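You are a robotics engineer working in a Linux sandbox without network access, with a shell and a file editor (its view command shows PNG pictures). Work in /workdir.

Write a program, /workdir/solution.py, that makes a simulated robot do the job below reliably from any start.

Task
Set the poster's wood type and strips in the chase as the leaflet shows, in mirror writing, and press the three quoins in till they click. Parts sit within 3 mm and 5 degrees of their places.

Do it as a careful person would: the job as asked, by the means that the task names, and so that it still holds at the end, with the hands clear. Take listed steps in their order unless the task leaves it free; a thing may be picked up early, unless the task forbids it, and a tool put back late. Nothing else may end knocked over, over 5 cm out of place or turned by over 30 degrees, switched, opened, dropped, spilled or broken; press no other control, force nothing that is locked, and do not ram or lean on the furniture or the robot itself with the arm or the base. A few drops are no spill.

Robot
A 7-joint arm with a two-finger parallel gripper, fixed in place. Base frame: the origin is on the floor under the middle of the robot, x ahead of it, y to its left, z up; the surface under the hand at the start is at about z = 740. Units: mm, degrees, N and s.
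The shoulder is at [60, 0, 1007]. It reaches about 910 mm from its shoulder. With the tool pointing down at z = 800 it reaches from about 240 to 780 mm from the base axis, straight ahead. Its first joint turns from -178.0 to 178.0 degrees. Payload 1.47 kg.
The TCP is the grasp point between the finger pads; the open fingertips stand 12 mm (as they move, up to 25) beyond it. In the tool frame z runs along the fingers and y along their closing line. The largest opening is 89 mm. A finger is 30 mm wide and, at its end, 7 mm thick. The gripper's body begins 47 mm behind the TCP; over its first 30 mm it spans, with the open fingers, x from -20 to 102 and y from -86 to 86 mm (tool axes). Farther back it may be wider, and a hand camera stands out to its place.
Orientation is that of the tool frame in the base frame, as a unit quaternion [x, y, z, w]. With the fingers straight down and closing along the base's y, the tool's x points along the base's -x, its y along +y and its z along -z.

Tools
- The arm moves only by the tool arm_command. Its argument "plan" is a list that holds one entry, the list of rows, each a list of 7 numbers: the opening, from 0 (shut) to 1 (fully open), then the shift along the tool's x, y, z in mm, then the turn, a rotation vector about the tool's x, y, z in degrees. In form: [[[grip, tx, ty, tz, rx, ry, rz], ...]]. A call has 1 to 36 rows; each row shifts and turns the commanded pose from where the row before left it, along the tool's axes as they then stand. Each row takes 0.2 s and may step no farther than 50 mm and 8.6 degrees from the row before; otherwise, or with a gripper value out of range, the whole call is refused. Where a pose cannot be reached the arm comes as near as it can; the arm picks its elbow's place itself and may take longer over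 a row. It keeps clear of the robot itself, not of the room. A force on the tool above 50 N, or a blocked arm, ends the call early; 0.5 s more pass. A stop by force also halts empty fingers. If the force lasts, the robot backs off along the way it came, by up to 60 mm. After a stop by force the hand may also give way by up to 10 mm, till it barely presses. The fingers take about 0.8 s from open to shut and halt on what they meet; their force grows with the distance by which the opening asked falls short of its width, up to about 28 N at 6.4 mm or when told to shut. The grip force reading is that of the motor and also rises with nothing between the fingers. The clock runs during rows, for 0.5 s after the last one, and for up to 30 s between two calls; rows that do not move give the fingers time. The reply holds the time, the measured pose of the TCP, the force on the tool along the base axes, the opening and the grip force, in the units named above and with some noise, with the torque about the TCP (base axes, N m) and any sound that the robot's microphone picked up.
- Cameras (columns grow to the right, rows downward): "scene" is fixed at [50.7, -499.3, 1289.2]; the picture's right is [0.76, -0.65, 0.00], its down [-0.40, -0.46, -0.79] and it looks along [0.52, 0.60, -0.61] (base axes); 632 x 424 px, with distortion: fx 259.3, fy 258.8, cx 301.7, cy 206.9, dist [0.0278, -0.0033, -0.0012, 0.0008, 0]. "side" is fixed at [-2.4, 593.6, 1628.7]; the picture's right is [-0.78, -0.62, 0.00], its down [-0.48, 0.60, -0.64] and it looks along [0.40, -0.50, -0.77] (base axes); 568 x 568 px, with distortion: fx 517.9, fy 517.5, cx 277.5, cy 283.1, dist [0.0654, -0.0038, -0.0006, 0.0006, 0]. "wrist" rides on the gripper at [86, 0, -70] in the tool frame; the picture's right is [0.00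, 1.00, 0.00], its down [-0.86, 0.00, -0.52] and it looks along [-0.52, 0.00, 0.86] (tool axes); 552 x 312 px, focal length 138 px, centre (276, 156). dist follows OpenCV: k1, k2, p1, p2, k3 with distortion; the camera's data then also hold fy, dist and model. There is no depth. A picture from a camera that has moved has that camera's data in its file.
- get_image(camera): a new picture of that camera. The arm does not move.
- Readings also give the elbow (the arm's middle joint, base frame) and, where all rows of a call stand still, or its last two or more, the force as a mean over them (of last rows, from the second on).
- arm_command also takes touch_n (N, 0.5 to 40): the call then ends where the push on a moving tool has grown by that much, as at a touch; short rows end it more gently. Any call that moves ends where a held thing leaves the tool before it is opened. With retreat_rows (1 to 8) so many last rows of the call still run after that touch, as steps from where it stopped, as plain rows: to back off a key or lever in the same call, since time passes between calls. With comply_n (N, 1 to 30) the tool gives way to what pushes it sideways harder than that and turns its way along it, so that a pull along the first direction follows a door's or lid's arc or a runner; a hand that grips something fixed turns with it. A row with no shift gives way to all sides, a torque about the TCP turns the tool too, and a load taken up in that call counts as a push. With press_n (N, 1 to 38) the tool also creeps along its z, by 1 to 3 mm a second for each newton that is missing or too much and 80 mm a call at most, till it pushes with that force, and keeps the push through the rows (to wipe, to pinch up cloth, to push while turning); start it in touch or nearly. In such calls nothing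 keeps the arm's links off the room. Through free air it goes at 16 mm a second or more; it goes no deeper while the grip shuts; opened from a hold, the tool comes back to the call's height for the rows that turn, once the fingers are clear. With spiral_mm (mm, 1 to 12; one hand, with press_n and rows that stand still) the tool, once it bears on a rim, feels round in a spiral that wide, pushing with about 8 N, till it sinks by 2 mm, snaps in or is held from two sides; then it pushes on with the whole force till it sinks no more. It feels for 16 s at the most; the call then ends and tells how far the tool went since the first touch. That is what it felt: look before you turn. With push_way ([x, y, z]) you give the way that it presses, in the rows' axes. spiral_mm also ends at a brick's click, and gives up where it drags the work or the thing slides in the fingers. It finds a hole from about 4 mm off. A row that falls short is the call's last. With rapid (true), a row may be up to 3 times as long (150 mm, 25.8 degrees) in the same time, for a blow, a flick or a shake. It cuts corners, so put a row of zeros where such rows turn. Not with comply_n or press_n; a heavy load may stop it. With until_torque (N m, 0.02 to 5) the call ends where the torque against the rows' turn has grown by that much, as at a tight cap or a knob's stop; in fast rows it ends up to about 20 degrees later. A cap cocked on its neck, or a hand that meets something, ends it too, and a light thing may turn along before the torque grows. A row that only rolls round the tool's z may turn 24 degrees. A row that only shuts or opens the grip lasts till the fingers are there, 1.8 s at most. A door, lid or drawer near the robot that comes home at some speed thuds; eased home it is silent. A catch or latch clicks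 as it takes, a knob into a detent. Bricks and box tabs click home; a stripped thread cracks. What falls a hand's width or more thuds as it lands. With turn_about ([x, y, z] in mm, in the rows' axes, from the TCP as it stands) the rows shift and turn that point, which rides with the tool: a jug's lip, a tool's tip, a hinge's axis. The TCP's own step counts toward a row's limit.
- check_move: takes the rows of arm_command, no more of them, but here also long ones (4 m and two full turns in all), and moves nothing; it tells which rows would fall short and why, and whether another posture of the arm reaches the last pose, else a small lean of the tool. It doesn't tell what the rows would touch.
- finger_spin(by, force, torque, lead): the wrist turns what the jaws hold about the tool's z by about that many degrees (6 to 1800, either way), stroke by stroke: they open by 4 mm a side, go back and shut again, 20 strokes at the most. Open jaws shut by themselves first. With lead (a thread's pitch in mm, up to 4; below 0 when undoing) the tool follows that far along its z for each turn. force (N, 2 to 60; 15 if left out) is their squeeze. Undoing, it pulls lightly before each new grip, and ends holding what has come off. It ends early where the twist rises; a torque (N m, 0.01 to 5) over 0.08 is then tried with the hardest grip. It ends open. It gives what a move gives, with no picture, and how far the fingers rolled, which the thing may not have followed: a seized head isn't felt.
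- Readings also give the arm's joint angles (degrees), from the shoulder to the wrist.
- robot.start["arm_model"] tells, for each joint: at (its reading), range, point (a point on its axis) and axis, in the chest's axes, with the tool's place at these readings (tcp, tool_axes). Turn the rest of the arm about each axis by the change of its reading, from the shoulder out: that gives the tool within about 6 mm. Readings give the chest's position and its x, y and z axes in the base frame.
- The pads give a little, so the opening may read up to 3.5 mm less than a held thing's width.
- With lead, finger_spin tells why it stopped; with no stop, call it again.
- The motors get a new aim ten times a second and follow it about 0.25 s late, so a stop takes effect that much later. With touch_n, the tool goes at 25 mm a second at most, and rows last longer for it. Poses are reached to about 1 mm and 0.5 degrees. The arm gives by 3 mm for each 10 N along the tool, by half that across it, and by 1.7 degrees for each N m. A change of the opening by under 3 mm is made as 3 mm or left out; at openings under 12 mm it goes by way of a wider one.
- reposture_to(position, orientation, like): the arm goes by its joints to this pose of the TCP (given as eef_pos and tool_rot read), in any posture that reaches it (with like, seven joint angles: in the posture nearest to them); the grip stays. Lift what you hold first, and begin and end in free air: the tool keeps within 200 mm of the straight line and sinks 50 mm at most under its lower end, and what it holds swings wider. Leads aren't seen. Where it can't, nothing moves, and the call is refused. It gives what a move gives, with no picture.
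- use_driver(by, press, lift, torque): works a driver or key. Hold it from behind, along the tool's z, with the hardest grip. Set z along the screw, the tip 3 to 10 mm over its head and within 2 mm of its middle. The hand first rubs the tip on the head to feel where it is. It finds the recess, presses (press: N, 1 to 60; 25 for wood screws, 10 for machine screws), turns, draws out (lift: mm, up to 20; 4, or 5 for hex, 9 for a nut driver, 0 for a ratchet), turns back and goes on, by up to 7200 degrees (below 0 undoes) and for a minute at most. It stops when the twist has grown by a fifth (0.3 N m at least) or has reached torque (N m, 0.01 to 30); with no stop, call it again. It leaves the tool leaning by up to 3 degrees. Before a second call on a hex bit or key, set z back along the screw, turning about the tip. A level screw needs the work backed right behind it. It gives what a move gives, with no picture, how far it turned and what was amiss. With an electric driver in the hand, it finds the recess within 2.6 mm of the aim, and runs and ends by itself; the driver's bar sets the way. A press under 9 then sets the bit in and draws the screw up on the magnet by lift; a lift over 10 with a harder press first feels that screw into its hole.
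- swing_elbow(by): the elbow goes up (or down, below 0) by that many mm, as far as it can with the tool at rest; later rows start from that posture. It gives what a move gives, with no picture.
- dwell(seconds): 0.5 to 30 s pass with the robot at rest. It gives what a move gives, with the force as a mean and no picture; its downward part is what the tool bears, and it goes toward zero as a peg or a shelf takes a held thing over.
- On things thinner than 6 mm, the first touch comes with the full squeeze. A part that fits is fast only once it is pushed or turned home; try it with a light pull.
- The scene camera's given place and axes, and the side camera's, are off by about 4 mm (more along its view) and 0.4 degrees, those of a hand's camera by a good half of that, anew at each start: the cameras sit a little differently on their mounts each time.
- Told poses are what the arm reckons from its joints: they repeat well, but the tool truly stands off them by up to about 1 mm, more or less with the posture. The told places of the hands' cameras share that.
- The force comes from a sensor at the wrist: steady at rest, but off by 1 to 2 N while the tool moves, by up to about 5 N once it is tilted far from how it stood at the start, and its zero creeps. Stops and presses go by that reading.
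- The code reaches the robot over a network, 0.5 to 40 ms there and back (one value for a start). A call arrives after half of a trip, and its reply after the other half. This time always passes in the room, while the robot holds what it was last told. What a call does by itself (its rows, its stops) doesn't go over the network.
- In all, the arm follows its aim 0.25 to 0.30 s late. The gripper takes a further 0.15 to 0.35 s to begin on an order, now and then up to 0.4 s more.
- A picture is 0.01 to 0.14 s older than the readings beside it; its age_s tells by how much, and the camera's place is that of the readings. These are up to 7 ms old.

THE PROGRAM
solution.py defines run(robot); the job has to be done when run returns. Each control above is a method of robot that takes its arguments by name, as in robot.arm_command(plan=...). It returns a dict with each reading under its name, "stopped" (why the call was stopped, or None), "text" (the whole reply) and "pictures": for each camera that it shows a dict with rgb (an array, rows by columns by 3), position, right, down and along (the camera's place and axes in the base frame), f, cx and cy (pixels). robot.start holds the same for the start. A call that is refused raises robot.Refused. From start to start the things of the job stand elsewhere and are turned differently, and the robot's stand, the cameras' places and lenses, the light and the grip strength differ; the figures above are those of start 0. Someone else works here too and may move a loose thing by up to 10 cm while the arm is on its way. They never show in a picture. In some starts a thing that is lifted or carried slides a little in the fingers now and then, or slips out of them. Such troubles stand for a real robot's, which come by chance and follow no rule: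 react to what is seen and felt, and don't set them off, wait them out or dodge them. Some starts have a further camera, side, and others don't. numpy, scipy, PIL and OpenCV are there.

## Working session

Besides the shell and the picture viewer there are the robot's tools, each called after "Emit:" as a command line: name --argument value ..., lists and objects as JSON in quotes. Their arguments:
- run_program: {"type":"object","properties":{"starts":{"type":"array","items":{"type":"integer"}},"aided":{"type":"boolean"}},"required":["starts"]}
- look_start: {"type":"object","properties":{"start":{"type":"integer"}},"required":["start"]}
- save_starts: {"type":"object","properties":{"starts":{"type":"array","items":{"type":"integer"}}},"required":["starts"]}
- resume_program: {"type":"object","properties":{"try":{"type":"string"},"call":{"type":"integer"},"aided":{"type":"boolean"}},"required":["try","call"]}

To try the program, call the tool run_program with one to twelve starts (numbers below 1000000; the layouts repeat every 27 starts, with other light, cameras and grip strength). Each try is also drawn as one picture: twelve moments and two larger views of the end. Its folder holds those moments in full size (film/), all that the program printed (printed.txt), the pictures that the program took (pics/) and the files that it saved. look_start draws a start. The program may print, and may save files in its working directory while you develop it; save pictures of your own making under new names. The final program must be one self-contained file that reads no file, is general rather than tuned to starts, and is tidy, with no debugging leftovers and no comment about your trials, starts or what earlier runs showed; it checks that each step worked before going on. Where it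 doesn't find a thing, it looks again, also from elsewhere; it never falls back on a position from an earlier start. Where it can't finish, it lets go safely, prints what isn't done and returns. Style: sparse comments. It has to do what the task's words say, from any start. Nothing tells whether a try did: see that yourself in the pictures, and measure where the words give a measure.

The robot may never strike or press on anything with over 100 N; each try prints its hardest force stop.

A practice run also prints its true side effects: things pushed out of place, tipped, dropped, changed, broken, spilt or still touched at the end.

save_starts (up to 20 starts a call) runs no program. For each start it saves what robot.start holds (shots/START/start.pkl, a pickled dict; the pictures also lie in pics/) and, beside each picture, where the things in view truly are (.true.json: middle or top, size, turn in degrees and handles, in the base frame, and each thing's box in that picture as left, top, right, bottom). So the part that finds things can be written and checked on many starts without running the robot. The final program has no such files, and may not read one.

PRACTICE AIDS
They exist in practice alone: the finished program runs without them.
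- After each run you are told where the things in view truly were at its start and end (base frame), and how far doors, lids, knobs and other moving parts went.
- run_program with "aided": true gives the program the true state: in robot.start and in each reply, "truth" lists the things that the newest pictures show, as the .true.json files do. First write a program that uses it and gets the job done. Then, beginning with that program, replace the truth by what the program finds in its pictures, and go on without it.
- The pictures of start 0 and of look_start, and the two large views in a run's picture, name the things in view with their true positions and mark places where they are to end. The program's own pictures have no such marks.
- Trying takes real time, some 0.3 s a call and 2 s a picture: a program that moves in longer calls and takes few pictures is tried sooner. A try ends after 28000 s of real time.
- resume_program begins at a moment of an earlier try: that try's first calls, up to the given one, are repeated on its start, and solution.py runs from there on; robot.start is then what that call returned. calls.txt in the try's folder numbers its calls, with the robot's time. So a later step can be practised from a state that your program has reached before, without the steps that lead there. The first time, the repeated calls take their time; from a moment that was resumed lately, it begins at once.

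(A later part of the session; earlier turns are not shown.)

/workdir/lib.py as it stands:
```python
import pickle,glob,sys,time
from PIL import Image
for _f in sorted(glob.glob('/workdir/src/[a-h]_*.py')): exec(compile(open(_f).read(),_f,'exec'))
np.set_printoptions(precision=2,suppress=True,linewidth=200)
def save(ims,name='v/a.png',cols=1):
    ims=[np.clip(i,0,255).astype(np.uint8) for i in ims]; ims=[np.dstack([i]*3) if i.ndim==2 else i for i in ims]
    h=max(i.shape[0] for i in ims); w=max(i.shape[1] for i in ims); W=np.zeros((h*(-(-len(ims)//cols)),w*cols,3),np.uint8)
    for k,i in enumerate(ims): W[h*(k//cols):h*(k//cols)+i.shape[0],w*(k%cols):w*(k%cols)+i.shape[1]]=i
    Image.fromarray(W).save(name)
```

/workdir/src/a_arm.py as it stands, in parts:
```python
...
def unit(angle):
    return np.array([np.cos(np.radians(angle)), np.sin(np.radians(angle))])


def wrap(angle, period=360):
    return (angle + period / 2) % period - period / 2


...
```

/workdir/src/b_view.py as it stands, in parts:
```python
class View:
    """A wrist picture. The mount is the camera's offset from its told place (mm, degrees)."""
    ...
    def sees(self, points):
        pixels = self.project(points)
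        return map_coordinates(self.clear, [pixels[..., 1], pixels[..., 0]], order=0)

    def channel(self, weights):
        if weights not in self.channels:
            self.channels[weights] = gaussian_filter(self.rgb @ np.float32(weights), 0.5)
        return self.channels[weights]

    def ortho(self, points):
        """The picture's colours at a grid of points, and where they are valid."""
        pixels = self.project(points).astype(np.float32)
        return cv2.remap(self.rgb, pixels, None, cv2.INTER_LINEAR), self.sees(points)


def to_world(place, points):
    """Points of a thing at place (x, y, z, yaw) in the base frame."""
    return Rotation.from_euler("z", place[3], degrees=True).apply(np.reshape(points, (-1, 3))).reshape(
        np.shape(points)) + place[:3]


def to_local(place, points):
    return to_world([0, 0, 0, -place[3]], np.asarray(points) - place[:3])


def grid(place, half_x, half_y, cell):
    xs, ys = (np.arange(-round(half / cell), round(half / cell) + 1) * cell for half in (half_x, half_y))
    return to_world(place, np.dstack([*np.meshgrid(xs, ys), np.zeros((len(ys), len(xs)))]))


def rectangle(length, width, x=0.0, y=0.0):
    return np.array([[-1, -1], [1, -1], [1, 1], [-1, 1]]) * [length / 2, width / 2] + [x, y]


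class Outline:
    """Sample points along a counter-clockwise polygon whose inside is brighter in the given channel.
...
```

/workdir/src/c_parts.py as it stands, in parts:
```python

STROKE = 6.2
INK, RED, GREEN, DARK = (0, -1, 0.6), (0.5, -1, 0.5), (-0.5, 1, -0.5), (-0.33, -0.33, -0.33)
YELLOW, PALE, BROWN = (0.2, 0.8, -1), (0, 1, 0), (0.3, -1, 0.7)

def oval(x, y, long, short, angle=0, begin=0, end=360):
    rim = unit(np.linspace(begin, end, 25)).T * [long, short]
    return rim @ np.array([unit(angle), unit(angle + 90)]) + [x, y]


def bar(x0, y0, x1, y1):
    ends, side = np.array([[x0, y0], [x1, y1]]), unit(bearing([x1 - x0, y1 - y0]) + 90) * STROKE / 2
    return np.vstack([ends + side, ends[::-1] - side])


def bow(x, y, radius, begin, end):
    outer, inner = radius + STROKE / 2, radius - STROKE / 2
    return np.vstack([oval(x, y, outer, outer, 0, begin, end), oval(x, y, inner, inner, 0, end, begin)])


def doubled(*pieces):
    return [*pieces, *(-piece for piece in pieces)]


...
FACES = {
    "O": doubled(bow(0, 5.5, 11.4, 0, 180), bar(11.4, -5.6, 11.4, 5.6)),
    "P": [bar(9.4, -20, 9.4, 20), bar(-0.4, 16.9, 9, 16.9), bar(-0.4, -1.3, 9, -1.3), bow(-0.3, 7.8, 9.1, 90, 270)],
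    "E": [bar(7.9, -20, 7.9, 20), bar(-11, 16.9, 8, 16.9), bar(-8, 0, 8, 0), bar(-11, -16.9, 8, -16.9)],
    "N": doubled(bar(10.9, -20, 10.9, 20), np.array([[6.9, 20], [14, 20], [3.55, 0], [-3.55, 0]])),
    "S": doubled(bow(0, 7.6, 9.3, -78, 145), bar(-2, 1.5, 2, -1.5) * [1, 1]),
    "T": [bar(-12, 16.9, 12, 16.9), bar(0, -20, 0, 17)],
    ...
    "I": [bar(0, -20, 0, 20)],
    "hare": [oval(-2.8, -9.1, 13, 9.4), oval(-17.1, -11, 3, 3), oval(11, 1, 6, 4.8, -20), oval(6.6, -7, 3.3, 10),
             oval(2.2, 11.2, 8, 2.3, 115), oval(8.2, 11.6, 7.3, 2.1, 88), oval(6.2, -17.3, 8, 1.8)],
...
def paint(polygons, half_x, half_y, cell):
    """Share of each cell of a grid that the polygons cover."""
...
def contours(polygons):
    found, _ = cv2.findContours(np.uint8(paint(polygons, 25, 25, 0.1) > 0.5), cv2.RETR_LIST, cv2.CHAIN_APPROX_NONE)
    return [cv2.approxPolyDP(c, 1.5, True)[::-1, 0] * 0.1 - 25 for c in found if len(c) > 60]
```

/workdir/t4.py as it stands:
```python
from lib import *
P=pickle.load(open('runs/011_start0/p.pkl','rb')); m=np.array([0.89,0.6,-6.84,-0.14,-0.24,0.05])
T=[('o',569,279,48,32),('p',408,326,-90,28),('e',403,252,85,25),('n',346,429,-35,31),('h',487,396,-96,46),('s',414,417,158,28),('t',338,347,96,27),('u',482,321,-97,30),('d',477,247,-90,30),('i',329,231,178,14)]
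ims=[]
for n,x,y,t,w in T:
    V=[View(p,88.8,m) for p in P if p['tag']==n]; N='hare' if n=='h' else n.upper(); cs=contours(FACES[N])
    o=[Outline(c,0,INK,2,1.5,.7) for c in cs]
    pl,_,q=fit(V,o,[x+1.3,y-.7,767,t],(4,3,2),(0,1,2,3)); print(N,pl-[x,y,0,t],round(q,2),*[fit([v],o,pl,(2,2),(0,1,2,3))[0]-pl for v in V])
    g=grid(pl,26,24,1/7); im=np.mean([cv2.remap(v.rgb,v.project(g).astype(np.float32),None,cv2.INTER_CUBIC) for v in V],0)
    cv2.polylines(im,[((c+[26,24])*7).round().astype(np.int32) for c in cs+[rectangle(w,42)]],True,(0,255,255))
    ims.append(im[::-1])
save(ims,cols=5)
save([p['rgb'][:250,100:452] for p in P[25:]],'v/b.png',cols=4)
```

View /workdir/v/a.png

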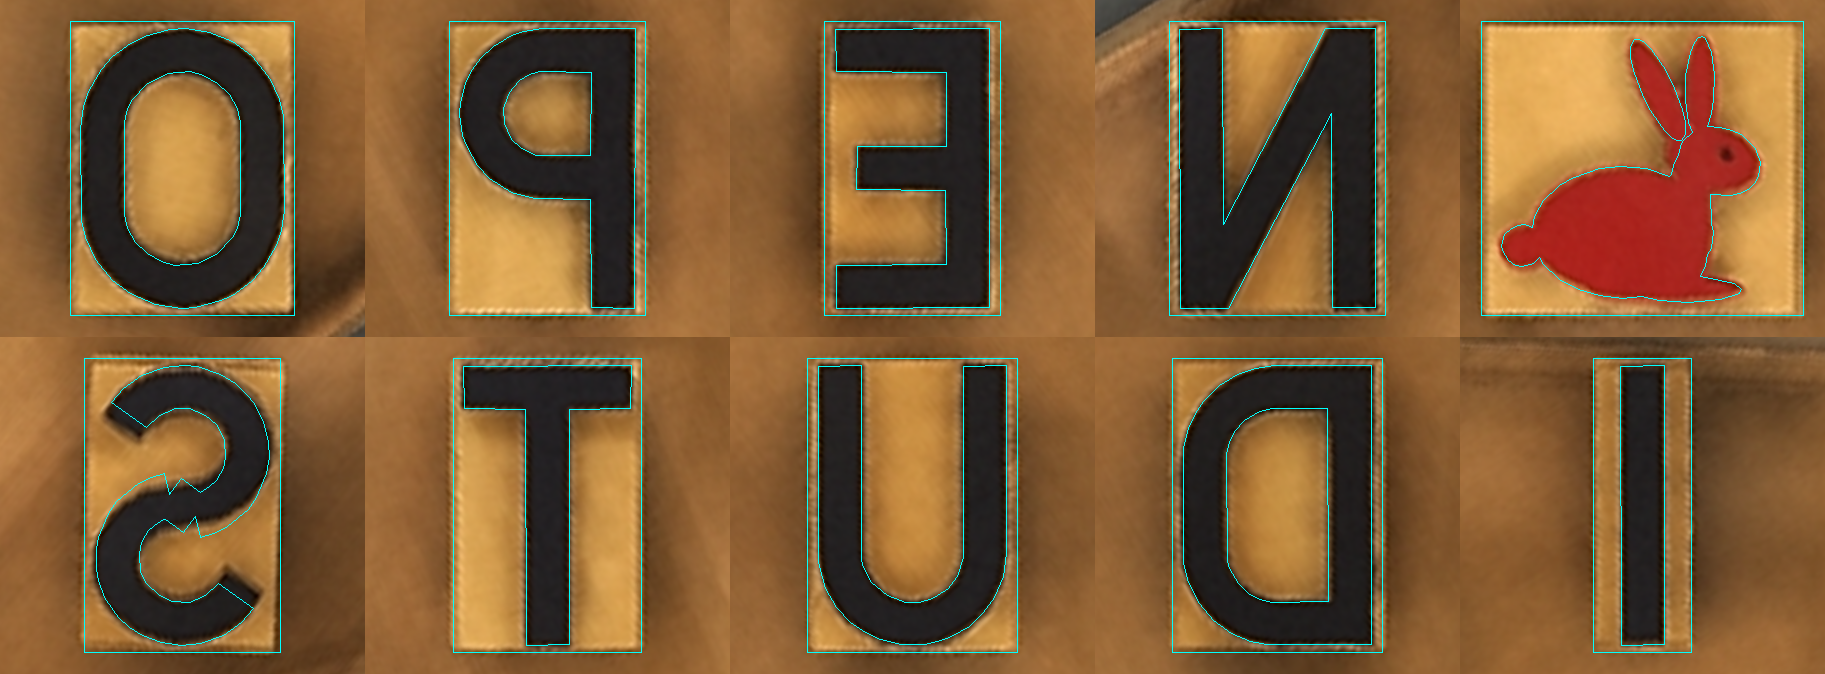

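View /workdir/v/b.png

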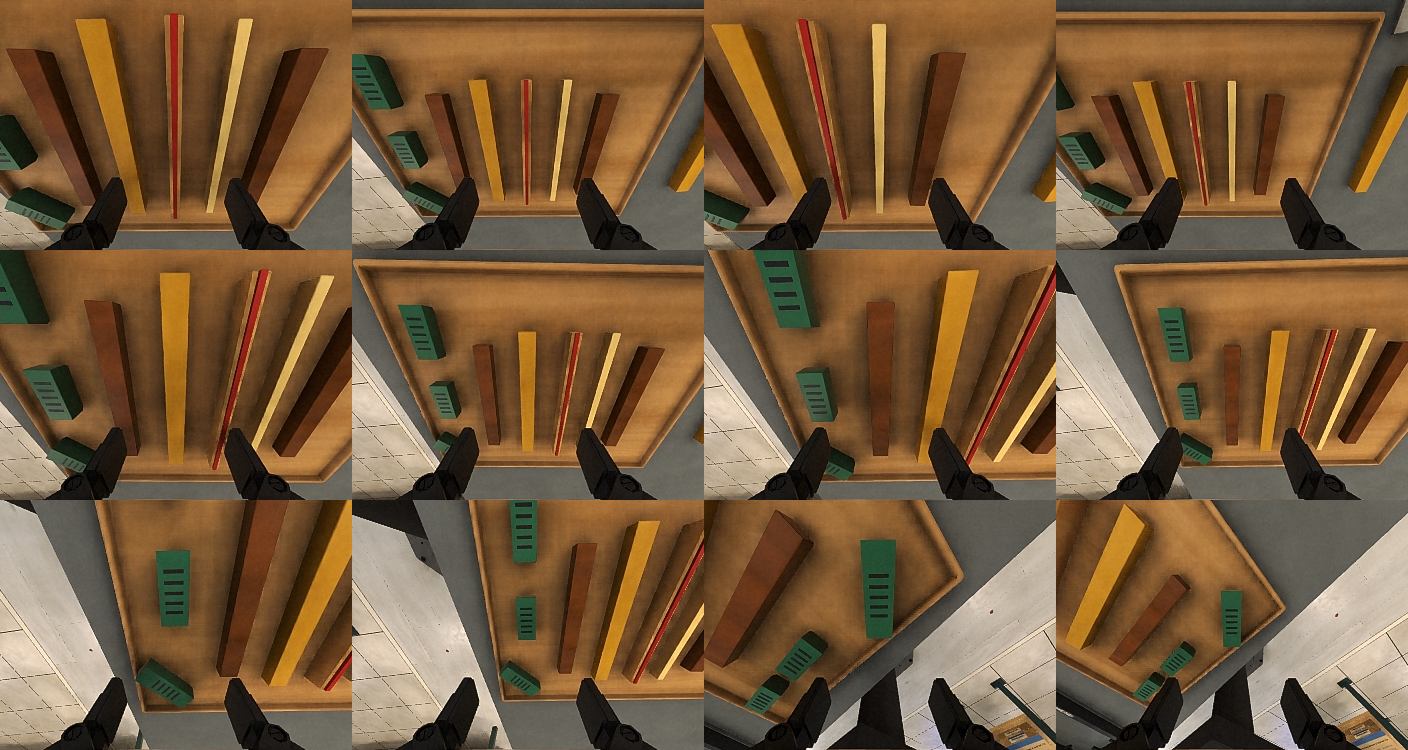

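```bash
cd /workdir && python - <<'EOF'
import re
s=open('src/c_parts.py').read()
s=s.replace('''def bow(x, y, radius, begin, end):
    outer, inner = radius + STROKE / 2, radius - STROKE / 2
    return np.vstack([oval(x, y, outer, outer, 0, begin, end), oval(x, y, inner, inner, 0, end, begin)])''','''def bow(x, y, radius, begin, end):
    radii = np.broadcast_to(radius, 2)
    return np.vstack([oval(x, y, *(radii + STROKE / 2), 0, begin, end), oval(x, y, *(radii - STROKE / 2), 0, end, begin)])''')
s=s.replace('''doubled(bow(0, 7.6, 9.3, -78, 145), bar(-2, 1.5, 2, -1.5) * [1, 1])''','''doubled(bow(0, 8.5, (9.4, 8.4), -77, 150), bar(-0.1, 0, 2.4, 0.4))''')
s=s.replace('''oval(6.6, -7, 3.3, 10),''','''oval(6.4, -5, 3.4, 13),''')
open('src/c_parts.py','w').write(s)
EOF
cat > src/d_chase.py <<'EOF'


# The chase's own frame: x to the right, y towards the head, z from the top of its walls.
CHASE_SIZE, CHASE_HEIGHT, CHASE_DEPTH = (245.0, 185.0), 21.0, 16.0
LEFT, HEAD = -108.8, 78.9
MARKS = [rectangle(4.2, 58.5, 115.9, 10.2), rectangle(44.2, 4.2, -55.9, -86.2), rectangle(44.2, 4.2, 36.4, -86.2)]
CHASE_EDGES = [Outline(mark, 0, GREEN) for mark in MARKS] + [Outline(rectangle(*CHASE_SIZE), 0, DARK, None, 5, 8)]


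def turned(polygons, angle):
    return [polygon @ np.array([unit(angle), unit(angle + 90)]) for polygon in polygons]


def spot_chase(view, table):
    """Best match of a dark frame with its green marks: score and place."""
    cell = 3.0
    points = grid([*view.position[:2], table + CHASE_HEIGHT, 0], 480, 480, cell)
    colours, valid = view.ortho(points)
    light = np.log(colours + 12)
    dark, green = light @ np.float32(DARK), np.clip(light @ np.float32(GREEN), 0, 0.3)
    green -= cv2.blur(green, (7, 7))
    best = (0.0, None)
    for yaw in range(0, 360, 4):
        inner, outer, around = (paint(turned([rectangle(245 + more, 185 + more)], yaw), 168, 168, cell)
                                for more in (-27, 0, 24))
        frame, marks = outer - inner, paint(turned(MARKS, yaw), 168, 168, cell)
        contrast = cv2.filter2D(dark, -1, frame / frame.sum() - (around - outer) / (around - outer).sum())
        score = np.maximum(contrast, 0) * cv2.filter2D(green * valid, -1, marks / marks.sum())
        at = np.unravel_index(score.argmax(), score.shape)
        if score[at] > best[0]:
            best = (score[at], np.array([*points[at], yaw]))
    return best
EOF
cat > t5.py <<'EOF'
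from lib import *
out={}
for f in sorted(glob.glob('runs/00[89]_*/d.pkl')):
    d=pickle.load(open(f,'rb')); T=[t for t in d['truth'] if 'chase' in t['name']][0]; tr=np.array([*T['centre'][:2],761,T['yaw']])
    V=[View(p,0,np.zeros(6)) for p in d['pics']]; t=time.time()
    S=[spot_chase(v,740) for v in V[:2]]; t=time.time()-t; s,pl=max(S,key=lambda a:a[0])
    p1,_,q1=fit([V[6]],CHASE_EDGES,pl,(8,5,3),(0,1,2,3)); p1[2]=761
    p2,m,q=fit(V[6:7],CHASE_EDGES,p1,(5,3),mount=np.zeros(6))
    p2,m,q=fit(V[6:10],CHASE_EDGES,p2,(6,4,3,2),mount=m)
    p2,m,q=fit(V[2:12],CHASE_EDGES,p2,(3,2,2),mount=m)
    e=lambda p:np.r_[p[:2]-tr[:2],wrap(p[3]-tr[3])]
    print(f[9:17],*[(round(float(a),3),e(b).round().tolist()) for a,b in S],round(q1,2),e(p2),m,round(q,2),round(t,1))
    out[f]=(p2,m)
pickle.dump(out,open('cal.pkl','wb'))
EOF
python t5.py; python t4.py | grep -E "^(S|hare)"
```

```text
start112 (0.01, [8.0, -7.0, -1.0]) (0.011, [8.0, 1.0, -1.0]) 0.85 [1.91 0.32 0.11] [-0.41  0.6  -0.88 -0.37  0.07 -0.13] 0.77 1.4
start114 (0.036, [-3.0, -9.0, 0.0]) (0.042, [-4.0, 6.0, 0.0]) 0.94 [-1.33 -0.88  0.09] [-0.91  1.51 -4.56 -0.06  0.01 -0.06] 0.82 1.5
start131 (0.008, [-1.0, -18.0, 6.0]) (0.027, [-3.0, -6.0, 2.0]) 0.75 [ 0.58  0.37 -0.02] [ 0.45 -0.23  1.61  0.02 -0.23  0.09] 0.77 1.5
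start109 (0.009, [42.0, -5.0, 15.0]) (0.012, [3.0, 0.0, -1.0]) 0.72 [ 0.93 -0.23 -0.04] [-0.3   2.23  3.6   0.24 -0.28  0.01] 0.69 1.6
start110 (0.014, [0.0, 0.0, -2.0]) (0.023, [-12.0, 7.0, -2.0]) 0.58 [-1.4   0.45 -0.08] [ 1.72 -0.87 -3.6   0.12 -0.09 -0.12] 0.58 1.5
start113 (0.02, [-1.0, 1.0, 0.0]) (0.043, [-2.0, 8.0, 0.0]) 0.86 [ 0.77  0.17 -0.24] [-0.82  0.29 -2.98 -0.2  -0.03  0.15] 0.76 1.5
start121 (0.02, [4.0, -13.0, -1.0]) (0.023, [-4.0, -1.0, -1.0]) 0.74 [-1.01  0.21  0.16] [ 0.17  3.43 -4.67  0.38 -0.07  0.02] 0.71 1.5
start122 (0.012, [3.0, -3.0, 1.0]) (0.025, [-1.0, -0.0, 1.0]) 0.99 [ 0.1   1.56 -0.3 ] [-0.11  0.8   0.61 -0.04  0.37 -0.03] 0.83 1.6
start124 (0.021, [-2.0, -2.0, 1.0]) (0.04, [-2.0, 4.0, 1.0]) 1.0 [-0.71 -1.28 -0.36] [-0.28  0.54 -3.43  0.13 -0.02  0.1 ] 0.88 1.5
start126 (0.015, [-2.0, -4.0, -2.0]) (0.028, [-2.0, 11.0, 2.0]) 0.68 [ 0.97  1.17 -0.01] [ 0.61  2.84 -2.7  -0.21 -0.1   0.08] 0.68 1.6
start128 (0.007, [-0.0, -11.0, -2.0]) (0.022, [-4.0, -6.0, -2.0]) 0.99 [-1.36  0.76  0.36] [-1.44 -0.5   0.98  0.02  0.11  0.17] 0.85 1.6
start130 (0.051, [-4.0, -5.0, 1.0]) (0.048, [-4.0, -1.0, 1.0]) 1.0 [-0.75  0.23  0.33] [ 2.24 -0.3  -1.94  0.23 -0.24 -0.01] 0.89 1.6
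start134 (0.01, [184.0, -108.0, 91.0]) (0.029, [3.0, -4.0, -1.0]) 0.93 [ 1.9   0.03 -0.14] [ 2.26 -2.76 -1.63  0.08 -0.08 -0.08] 0.8 1.6
hare [  0.9   -0.78 765.8   -0.31] 0.62 [-0.32 -0.28  0.79  0.31] [ 0.39  0.24 -0.25  0.31]
S [  1.03  -0.2  766.46  -0.8 ] 0.76 [-0.35 -0.32  0.88 -0.25] [ 0.3   0.21 -0.   -0.23]
```

```bash
cd /workdir && cat > t6.py <<'EOF'
from lib import *
C=pickle.load(open('cal.pkl','rb'))
for f in C:
    d=pickle.load(open(f,'rb')); pl,m=C[f]; V=[View(p,0,m) for p in d['pics']]; row={}
    for t in d['truth']:
        n=t['name'].split()[0]
        if n in('long','dark'):
            for v in V[2:6]:
                g=grid([*t['centre'][:2],t['foot_top_z'][1],t['yaw']],60,4,2); c,ok=v.ortho(g)
                if ok.all() and np.linalg.norm(v.position[:2]-t['centre'][:2])<250: row.setdefault(n,[]).append(np.median(c,(0,1)))
        if 'hare' in n:
            for v in V[2:4]:
                for k,o in (('red',(-3,-9)),('wood',(-12,10))):
                    g=grid([*to_world([*t['centre'][:2],766,t['yaw']],[*o,0]),0],3,3,1); c,ok=v.ortho(g)
                    if ok.all(): row.setdefault(k,[]).append(np.median(c,(0,1)))
    g=grid([*pl[:2],740,pl[3]],135,105,3); c,ok=V[6].ortho(g); ring=np.ones(ok.shape,bool); ring[1:-1,1:-1]=0
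    print(f[14:17],'table',np.median(c[ring&ok],0).astype(int),*[f"{k} {np.min(v,0).astype(int)}-{np.max(v,0).astype(int)}" for k,v in row.items()])
ims=[]
for f in list(C)[:12]:
    d=pickle.load(open(f,'rb')); ims.append(cv2.resize(d['pics'][5]['rgb'][0:190,130:430],None,fx=1.5,fy=1.5,interpolation=cv2.INTER_CUBIC))
save(ims,cols=4)
EOF
python t6.py
```

```text
112 table [55 58 53] red [145  35  29]-[148  40  32] wood [198 157  77]-[201 159  78] long [173 123  31]-[198 141  33] dark [100  60  34]-[100  60  34]
114 table [72 75 69] red [132  28  20]-[146  28  21] wood [186 144  72]-[206 159  80] long [172 116  24]-[174 119  25] dark [81 43 17]-[81 43 17]
131 table [78 79 71] red [148  27  18]-[149  31  23] wood [206 160  77]-[207 161  79] long [174 122  24]-[188 132  27] dark [93 50 20]-[98 51 22]
109 table [40 40 38] red [84 25 20]-[103  26  21] wood [118  86  44]-[145 107  54] long [159 108  29]-[172 116  36] dark [85 51 26]-[90 53 32]
110 table [60 60 50] red [155  32  21]-[171  43  34] wood [218 168  78]-[231 180  85] long [181 125  24]-[186 129  26] dark [94 53 26]-[94 53 26]
113 table [81 86 81] red [173  35  27]-[186  58  52] wood [237 190  98]-[248 202 113] long [183 131  29]-[209 153  34] dark [109  60  26]-[110  63  33]
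121 table [69 74 75] red [183  50  44]-[183  50  44] wood [244 196 110]-[244 196 110] long [203 147  37]-[209 152  38] dark [105  61  29]-[109  61  33]
122 table [84 79 68] red [188  56  43]-[188  56  43] wood [248 182  90]-[248 182  90] long [220 146  30]-[227 149  31] dark [110  57  24]-[120  60  28]
124 table [65 67 64] red [158  33  27]-[171  44  37] wood [217 168  87]-[230 180  98] long [187 133  30]-[197 140  32] dark [104  55  25]-[105  60  33]
126 table [56 61 59] red [152  40  32]-[152  40  32] wood [178 146  77]-[208 170  94] long [170 126  28]-[181 134  29] dark [91 53 22]-[95 53 26]
128 table [54 54 47] red [136  34  27]-[136  34  27] wood [183 134  63]-[186 141  69] long [174 114  23]-[179 118  23] dark [79 41 17]-[91 50 27]
130 table [86 90 85] red [179  35  28]-[203  48  41] wood [243 191 102]-[254 215 119] long [240 175  42]-[240 175  42] dark [110  59  26]-[128  70  36]
134 table [69 72 69] red [129  25  19]-[146  29  21] wood [188 146  73]-[199 155  76] long [160 110  24]-[180 124  27] dark [76 42 19]-[93 51 23]
```

View /workdir/v/a.png

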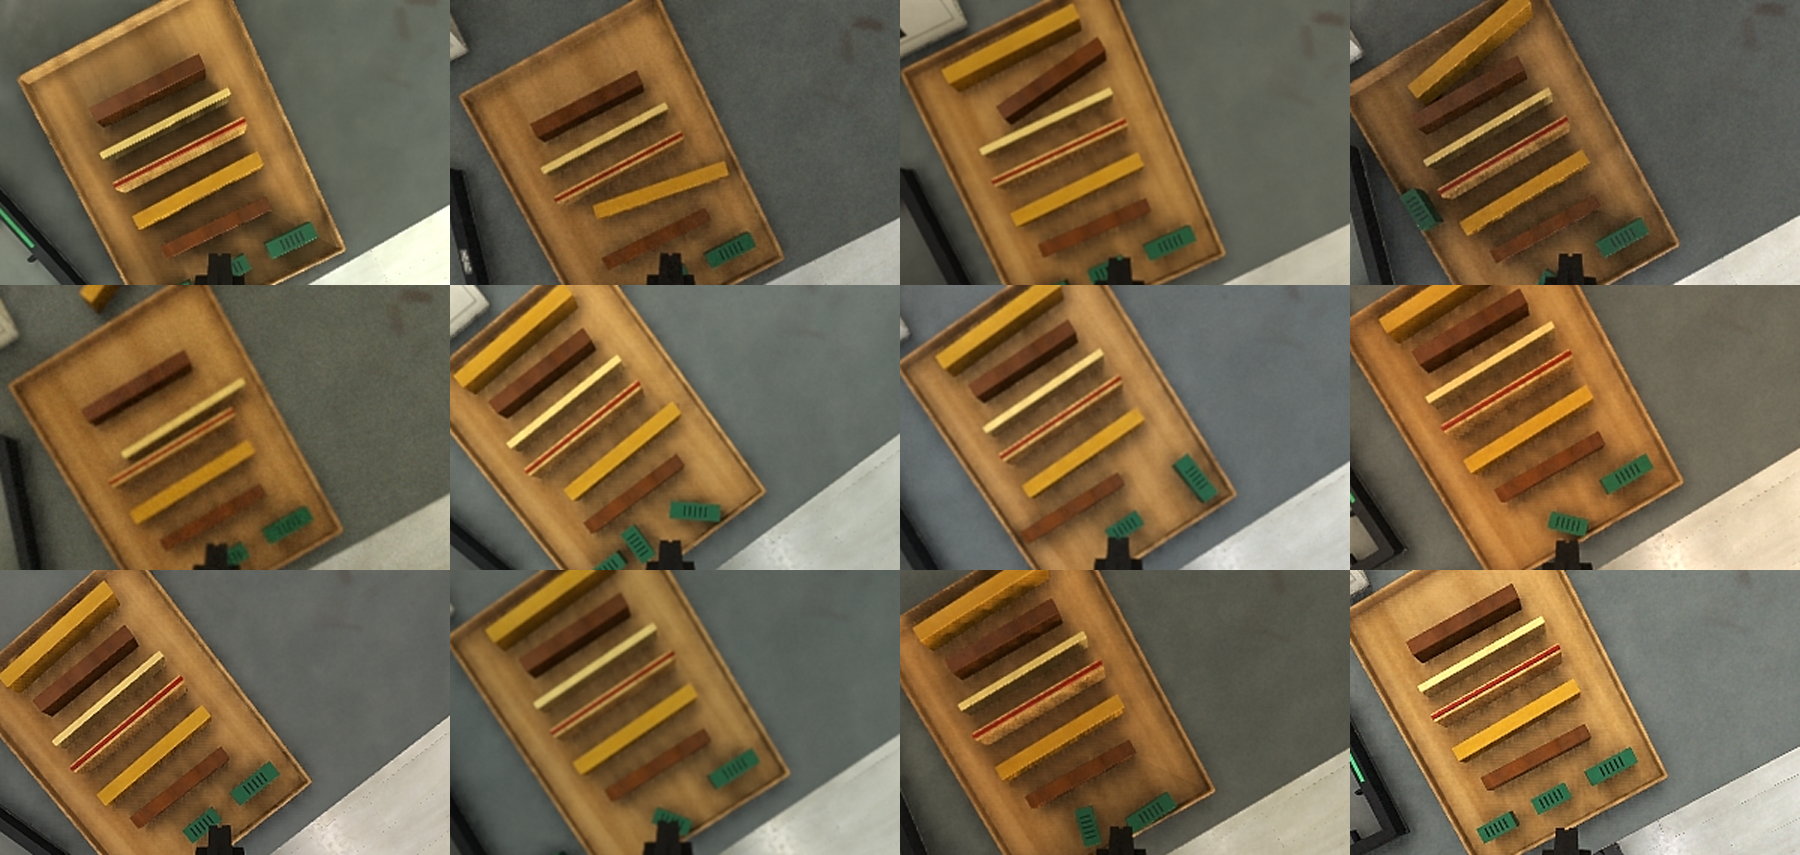

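```bash
cd /workdir && python - <<'EOF'
s=open('src/b_view.py').read()
s=s.replace('''        return cv2.remap(self.rgb, pixels, None, cv2.INTER_LINEAR), self.sees(points)
''','''        return cv2.remap(self.rgb, pixels, None, cv2.INTER_LINEAR), self.sees(points)

    def warp(self, weights, place, count, cell):
        """One channel on a level square grid of 2 * count + 1 cells around a place."""
        steps = np.array([[*unit(place[3]), 0], [*unit(place[3] + 90), 0]]) * cell
        plane = np.vstack([steps, place[:3] - self.position - count * steps.sum(0)]) @ self.axes
        lens = np.array([[self.focal, 0, self.middle[0]], [0, self.focal, self.middle[1]], [0, 0, 1]])
        return cv2.warpPerspective(self.channel(weights), lens @ plane.T, (2 * count + 1,) * 2,
                                   flags=cv2.INTER_LINEAR | cv2.WARP_INVERSE_MAP, borderMode=cv2.BORDER_REPLICATE)
''')
open('src/b_view.py','w').write(s)
s=open('src/c_parts.py').read()
s=s.replace("(0.3, -1, 0.7)","(0.5, -1, 0.2)").replace("YELLOW, PALE, BROWN =","YELLOW, PALE, BROWN, QUOIN =").replace("(0.5, -1, 0.2)","(0.5, -1, 0.2), (-1, 0.7, 0.3)")
s+='''

class Kind:
    """A sort of part. Its frame lies in the middle of its foot; it is gripped across y."""

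    def __init__(self, name, size, top, weights, colour, face=None, period=180):
        self.name, self.size, self.top, self.weights, self.period = name, np.array(size, float), top, weights, period
        self.hue = np.array(colour) / sum(colour)
        self.is_type = name in FACES
        self.face = FACES[name] if self.is_type else [rectangle(*(face or size[:2]))]
        if self.is_type:
            self.outlines = [Outline(c, top, weights, 1.5, 1.5, 0.7) for c in contours(self.face)]
        else:
            self.outlines = [Outline(self.face[0], top, weights, 1.0 if face else None, 2.0, 1.5)]
        half = self.size[:2] / 2 + (-0.5 if self.is_type else 5)
        self.template = gaussian_filter(paint(self.face, *half, CELL), 0.6)
        spots = grid([0, 0, top, 0], *half, CELL)
        self.inside, self.outside = (spots[where][::max(where.sum() // 30, 1)] for where in
                                     (self.template > 0.93 * self.template.max(), self.template < 0.1))
        self.turn_step = min(9, 360 / size[0])

    def looks_right(self, view, places):
        """For each place: is the part in sight there, with the right colours?"""
        colours = []
        for spots in (self.inside, self.outside):
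            flat = (spots[:, 0] + 1j * spots[:, 1]) * np.exp(1j * np.radians(places[:, 3:]))
            rgb, seen = view.ortho(np.dstack([flat.real, flat.imag, flat.real * 0 + self.top]) + places[:, None, :3])
            colours.append(np.median(rgb, 1) + 1)
        inner, outer = colours
        tested = outer if self.is_type else inner
        off = np.abs(tested / tested.sum(1, keepdims=True) - self.hue).max(1)
        return (seen.mean(1) > 0.9) & (off < 0.085) & ((inner - outer) @ self.weights > (18 if self.is_type else 7))


def block(name, width, period=360):
    return Kind(name, (width, 42, 21), 23, INK, (200, 150, 75), period=period)


KINDS = {kind.name: kind for kind in [
    block("hare", 46), block("N", 31, 180), block("E", 25), block("P", 28), block("O", 32, 180),
    block("I", 14, 180), block("D", 30), block("U", 30), block("T", 27), block("S", 28, 180),
    Kind("long strip", (162, 17, 16), 16, YELLOW, (190, 133, 30)),
    Kind("dark strip", (137, 17, 16), 16, BROWN, (102, 56, 27)),
    Kind("reglet", (162, 8, 16), 16, PALE, (225, 195, 105)),
    Kind("rule", (162, 11, 21), 23, RED, (165, 52, 38), face=(162, 4.5)),
    Kind("short quoin", (44, 19.5, 21), 21, QUOIN, (45, 100, 70)),
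    Kind("long quoin", (58, 19.5, 21), 21, QUOIN, (45, 100, 70)),
]}


class Part:
    def __init__(self, kind, place, score=0.0):
        self.kind, self.place, self.score = kind, np.array(place, float), score

    def gap_to(self, points):
        """Level distance from the part's body to points; negative inside."""
        beyond = np.abs(to_local(self.place, points)[..., :2]) - self.kind.size[:2] / 2
        return np.linalg.norm(np.maximum(beyond, 0), axis=-1) + np.minimum(beyond.max(-1), 0)

    def body(self, cell=3.0):
        return grid(self.place, *np.maximum(self.kind.size[:2] / 2 - 2, 0), cell).reshape(-1, 3)

    def overlaps(self, other):
        if np.linalg.norm(self.place[:2] - other.place[:2]) > 170:
            return False
        return max(np.mean(self.gap_to(other.body()) < 0), np.mean(other.gap_to(self.body()) < 0)) > 0.35


def distinct(parts):
    """The best of each group of sightings that claim the same spot."""
    kept = []
    for part in sorted(parts, key=lambda p: -p.score):
        if not any(part.overlaps(other) for other in kept):
            kept.append(part)
    return kept


def scan(view, kind, centre, radius, floor):
    """Sightings of a kind of part within a radius of a point."""
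    count = int((radius + kind.size[0] / 2 + 25) / CELL)
    hits = []
    for yaw in np.arange(0, kind.period, kind.turn_step):
        image = view.warp(kind.weights, np.array([*centre, floor + kind.top, yaw]), count, CELL)
        score = cv2.matchTemplate(image, kind.template, cv2.TM_CCOEFF_NORMED)
        rows, columns = np.nonzero((score > 0.5) & (score == cv2.dilate(score, np.ones((9, 9)))))
        local = (np.c_[columns, rows] - np.array(score.shape[::-1]) // 2) * CELL
        points = to_world([*centre, floor, yaw], np.c_[local, rows * 0])
        hits.append(np.c_[points, rows * 0 + yaw, score[rows, columns]][np.linalg.norm(local, axis=1) < radius])
    hits = np.vstack(hits)
    hits = hits[np.argsort(-hits[:, 4])[:4000]]
    if len(hits):
        hits = hits[kind.looks_right(view, hits[:, :4])]
    handicap = 0.12 if kind.name == "I" else 0.0
    return distinct([Part(kind, hit[:4], hit[4] - handicap) for hit in hits[:60]])
'''
s=s.replace("STROKE = 6.2","CELL = 1.5\nSTROKE = 6.2")
open('src/c_parts.py','w').write(s)
EOF
cat >> lib.py <<'EOF'
def tname(t):
    n=t['name']
    if 'hare' in n: return 'hare'
    if 'letter' in n: return n.split()[2].upper()
    if 'furniture' in n: return n.split()[0]+' strip'
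    return 'chase' if 'chase' in n else n
EOF
cat > t7.py <<'EOF'
from lib import *
from multiprocessing import Pool
cv2.setNumThreads(1)
C=pickle.load(open('cal.pkl','rb'))
def job(f):
    d=pickle.load(open(f,'rb')); pl,m=C[f]; V=[View(p,0,m) for p in d['pics']]; t0=time.time()
    S=[p for v in V[2:6] for k in KINDS.values() for p in scan(v,k,v.position[:2],260,744)]
    S=distinct(S); s=f"{f[14:17]} {time.time()-t0:.0f}s "
    for t in d['truth']:
        n=tname(t)
        if n=='chase': continue
        c=[p for p in S if np.linalg.norm(p.place[:2]-t['centre'][:2])<8 and p.kind.name==n and abs(wrap(p.place[3]-t['yaw'],p.kind.period))<10]
        if c: S.remove(c[0]); s+=f"{n[:2]}{c[0].score*100:.0f} "
        else: s+=f"MISS-{n}{t['centre'][:2]} "
    return s+'| '+' '.join(f"{p.kind.name[:6]}{p.score*100:.0f}"+(f"@{p.place[0]:.0f},{p.place[1]:.0f}" if p.kind.is_type else '') for p in S[:12])
for s in Pool(2).map(job,list(C)): print(s)
EOF
OMP_NUM_THREADS=1 python t7.py
```

```text
112 13s O91 P90 E91 N85 ha91 S89 T87 U91 D90 MISS-I[121.0, 464.0] O90 lo68 lo94 MISS-dark strip[661.0, 241.0] da61 | long q94 reglet94 rule89 reglet83 reglet82 dark s80 reglet77 dark s74 T71@635,347 reglet70 hare70@114,934 reglet69
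114 13s O87 P89 E90 N84 ha92 S93 MISS-T[419.0, 397.0] U90 MISS-D[421.0, 332.0] I71 O92 lo83 lo97 MISS-dark strip[633.0, -183.0] MISS-dark strip[459.0, -184.0] | long q94 reglet89 rule86 dark s84 I79@503,-70 reglet79 I78@614,-228 I78@545,-70 dark s77 I77@598,-70 I76@640,-70 I76@685,-69
131 13s O92 P90 E85 N88 ha92 S90 MISS-T[36.0, 572.0] U89 D91 MISS-I[88.0, 517.0] O91 lo96 lo95 da92 da93 | long q95 reglet94 rule92 reglet85 dark s84 dark s79 I76@243,722 I75@386,231 I75@531,367 dark s75 I75@163,805 I74@604,280
109 13s O86 P88 MISS-E[414.0, 366.0] N91 ha94 S93 MISS-T[383.0, 451.0] U88 D93 MISS-I[371.0, 368.0] O91 lo95 lo97 MISS-dark strip[603.0, -175.0] da84 | long q94 reglet91 rule90 short 80 reglet74 reglet74 hare72@677,689 reglet72 reglet72 T69@627,-272 I68@490,-291 dark s67
110 13s O81 P88 E89 N83 ha90 S90 MISS-T[393.0, 389.0] U89 D87 MISS-I[394.0, 340.0] O83 lo94 lo94 MISS-dark strip[584.0, -183.0] MISS-dark strip[410.0, -186.0] | long q93 short 93 reglet88 reglet81 dark s79 I78@465,303 I78@566,-203 reglet78 dark s78 I77@566,-170 long s76 I76@645,483
113 12s O94 P93 E86 N85 ha92 S94 MISS-T[387.0, 356.0] U91 D94 MISS-I[389.0, 296.0] O86 lo97 lo97 da87 da91 | long q95 reglet91 rule89 reglet81 reglet81 I79@450,-111 I79@612,-111 I79@526,-111 I77@782,-95 I76@568,-111 hare76@687,637 I75@408,-111
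121 12s O90 P92 E90 MISS-N[11.0, 510.0] ha93 S93 MISS-T[70.0, 487.0] U84 D90 MISS-I[104.0, 417.0] O86 lo96 lo97 MISS-dark strip[621.0, 232.0] da91 | long q94 reglet92 rule88 reglet85 dark s76 reglet75 reglet75 hare75@68,900 I75@228,683 reglet74 I74@194,461 dark s74
122 12s O86 P93 E93 N85 ha94 S92 MISS-T[62.0, 539.0] U87 D91 MISS-I[116.0, 472.0] O93 lo95 lo94 da91 da91 | reglet95 long q94 short 93 reglet84 dark s81 hare77@110,936 I76@191,511 dark s75 I75@481,241 reglet75 rule74 I74@762,191
124 13s O89 P93 MISS-E[389.0, 282.0] N90 ha94 S90 T89 U90 D90 I74 O95 lo95 lo96 MISS-dark strip[602.0, -230.0] da91 | long q95 rule93 reglet92 dark s84 I78@651,-118 I78@550,-117 I77@391,-119 dark s76 I76@605,-118 I76@578,-118 reglet75 I74@424,-119
126 13s O92 MISS-P[398.0, 320.0] E88 N82 ha92 MISS-S[350.0, 324.0] MISS-T[398.0, 385.0] U91 D90 MISS-I[388.0, 267.0] O85 lo96 lo97 MISS-dark strip[601.0, -240.0] da92 | long q96 short 95 reglet93 reglet85 dark s82 reglet80 hare76@685,640 I75@453,237 reglet74 I73@582,243 hare73@642,656 long s73
128 13s O92 P93 E93 N90 ha93 S94 T92 U90 D92 I79 O94 lo93 lo93 da92 da89 | reglet94 short 88 dark s82 dark s80 reglet79 reglet77 reglet76 I76@220,491 I75@492,257 reglet75 I73@383,624 I72@693,131
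130 13s O87 P92 E87 N88 ha95 MISS-S[310.0, 372.0] MISS-T[311.0, 443.0] U93 D93 I76 O89 MISS-long strip[736.0, -189.0] lo97 da93 da89 | short 96 short 95 long q95 reglet89 rule88 reglet81 dark s80 reglet79 I77@571,447 I76@586,-11 I75@569,522 dark s75
134 13s O94 P91 E88 N91 ha91 S93 T91 U90 D91 I70 O92 lo96 lo96 da93 da84 | short 95 long q95 reglet94 rule92 short 92 dark s80 I79@465,319 reglet78 dark s77 I76@490,343 I75@519,373 hare74@47,932
```

```bash
cd /workdir && cat > t8.py <<'EOF'
from lib import *
from multiprocessing import Pool
cv2.setNumThreads(1)
C=pickle.load(open('cal.pkl','rb'))
def job(f):
    d=pickle.load(open(f,'rb')); pl,m=C[f]; V=[View(p,0,m) for p in d['pics']]; R=[]
    for v in V[2:7]+V[10:12]:
      for k in KINDS.values():
        if k.name in 'PEDUS': continue
        for p in scan(v,k,v.position[:2],260,744):
            if p.score<.6: continue
            ok=any(tname(t)==k.name and np.linalg.norm(p.place[:2]-t['centre'][:2])<8 for t in d['truth']) if k.is_type or 'strip' in k.name else p.score>.86
            a,b=[np.median(v.ortho(to_world(p.place,s)[None])[0][0],0) for s in (k.inside,k.outside)]
            R.append((k.name,ok,p.score,a,b,f,p.place))
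    return R
R=sum(Pool(2).map(job,list(C)),[]); pickle.dump(R,open('R.pkl','wb'))
for n in KINDS:
    for ok in (True,False):
        r=[x for x in R if x[0]==n and x[1]==ok and (ok or x[2]>.7)]
        if not r: continue
        a=np.array([x[3] for x in r]); b=np.array([x[4] for x in r]); q=lambda z:'/'.join(f'{u:.2f}' for u in np.percentile(z,[0,10,90,100]))
        print(f'{n[:7]:7}{int(ok)} n{len(r):3} s',q([x[2] for x in r]),'g',q(a[:,1]/a[:,0]),'b',q(a[:,2]/a[:,0]),'R',q(a[:,0]/100),*(['og',q(b[:,1]/b[:,0]),'c',q((a[:,0]-a[:,2])/(b[:,0]-b[:,2]))] if KINDS[n].is_type else ['G/G',q(a[:,1]/b[:,1])]))
EOF
OMP_NUM_THREADS=1 python t8.py
```

```text
hare   1 n 30 s 0.87/0.90/0.94/0.95 g 0.21/0.21/0.31/0.32 b 0.13/0.15/0.24/0.28 R 0.81/1.22/1.82/1.95 og 0.71/0.73/0.81/0.82 c 0.91/0.95/1.07/1.16
hare   0 n 22 s 0.70/0.70/0.76/0.77 g 0.52/0.54/0.71/1.42 b 0.11/0.15/0.29/0.88 R 0.18/0.33/1.13/1.17 og 0.64/0.65/0.74/0.89 c 0.07/0.39/0.86/0.88
N      1 n 28 s 0.81/0.82/0.90/0.91 g 0.60/0.66/0.97/1.01 b 0.20/0.30/0.95/1.00 R 0.21/0.30/0.47/0.69 og 0.67/0.71/0.78/0.80 c -0.00/0.01/0.27/0.44
O      1 n 47 s 0.81/0.85/0.94/0.95 g 0.59/0.64/0.88/0.98 b 0.11/0.17/0.74/0.93 R 0.24/0.30/0.67/0.86 og 0.71/0.73/0.81/0.84 c 0.02/0.11/0.35/0.45
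O      0 n 36 s 0.75/0.79/0.84/0.85 g 0.64/0.68/0.89/0.92 b 0.27/0.28/0.77/0.87 R 0.23/0.29/0.56/0.79 og 0.68/0.70/0.79/0.82 c 0.05/0.08/0.33/0.45
I      1 n 12 s 0.67/0.69/0.79/0.79 g 0.60/0.60/0.85/0.93 b 0.15/0.18/0.76/0.89 R 0.28/0.28/0.44/0.50 og 0.71/0.73/0.80/0.81 c 0.04/0.08/0.42/0.50
I      0 n236 s 0.70/0.71/0.79/0.80 g 0.45/0.62/0.71/0.99 b 0.03/0.26/0.39/0.96 R 0.31/0.66/1.19/1.46 og 0.60/0.68/0.79/0.83 c 0.01/0.64/0.85/1.07
T      1 n 16 s 0.85/0.86/0.91/0.92 g 0.59/0.66/0.88/1.03 b 0.12/0.27/0.84/0.99 R 0.27/0.31/0.59/0.62 og 0.71/0.71/0.78/0.81 c 0.00/0.05/0.26/0.42
T      0 n 46 s 0.70/0.70/0.73/0.77 g 0.45/0.48/0.81/0.93 b 0.04/0.07/0.63/0.93 R 0.30/0.36/0.82/1.41 og 0.58/0.61/0.76/0.88 c 0.02/0.14/0.72/0.97
long st1 n 35 s 0.68/0.86/0.97/0.98 g 0.65/0.67/0.73/0.74 b 0.14/0.14/0.19/0.21 R 1.60/1.70/2.14/2.41 G/G 1.17/1.70/2.37/2.67
long st0 n 12 s 0.71/0.71/0.76/0.76 g 0.62/0.62/0.71/0.72 b 0.22/0.27/0.34/0.35 R 1.01/1.06/2.08/2.36 G/G 1.12/1.12/1.74/2.57
dark st1 n 27 s 0.60/0.70/0.93/0.94 g 0.51/0.52/0.57/0.59 b 0.20/0.21/0.27/0.32 R 0.77/0.80/1.11/1.26 G/G 0.56/0.65/0.86/1.02
dark st0 n 55 s 0.70/0.71/0.82/0.89 g 0.57/0.64/0.72/0.73 b 0.10/0.29/0.40/0.42 R 0.60/0.75/1.32/1.44 G/G 0.42/0.57/0.84/0.88
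reglet 1 n 24 s 0.88/0.89/0.94/0.95 g 0.76/0.82/0.88/0.96 b 0.37/0.41/0.52/0.59 R 1.90/1.96/2.53/2.54 G/G 1.81/2.26/2.88/3.31
reglet 0 n 54 s 0.70/0.70/0.83/0.86 g 0.68/0.70/0.79/0.85 b 0.31/0.36/0.53/0.60 R 0.87/1.30/2.08/2.48 G/G 1.07/1.10/1.93/2.40
rule   1 n 17 s 0.86/0.88/0.95/0.98 g 0.22/0.26/0.43/0.45 b 0.10/0.12/0.18/0.20 R 1.12/1.18/1.59/1.84 G/G 0.36/0.38/0.66/0.74
rule   0 n  2 s 0.74/0.74/0.74/0.75 g 0.37/0.37/0.38/0.38 b 0.14/0.15/0.15/0.15 R 1.40/1.43/1.61/1.63 G/G 0.55/0.57/0.69/0.71
short q1 n  9 s 0.88/0.88/0.96/0.96 g 1.74/1.74/2.13/2.16 b 1.11/1.20/1.40/1.47 R 0.36/0.37/0.48/0.52 G/G 0.80/0.83/1.09/1.24
short q0 n 20 s 0.71/0.72/0.84/0.84 g 1.42/1.55/2.07/2.29 b 1.09/1.15/1.38/1.53 R 0.35/0.37/0.63/0.76 G/G 0.85/0.93/1.81/2.00
long qu1 n 13 s 0.88/0.93/0.95/0.96 g 1.43/1.79/2.19/2.21 b 1.18/1.20/1.49/1.49 R 0.34/0.35/0.51/0.68 G/G 0.91/0.95/1.37/1.50
long qu0 n 14 s 0.72/0.76/0.85/0.85 g 1.44/1.47/1.93/2.17 b 1.06/1.10/1.32/1.50 R 0.37/0.38/0.67/0.78 G/G 0.90/0.94/1.56/1.69
```

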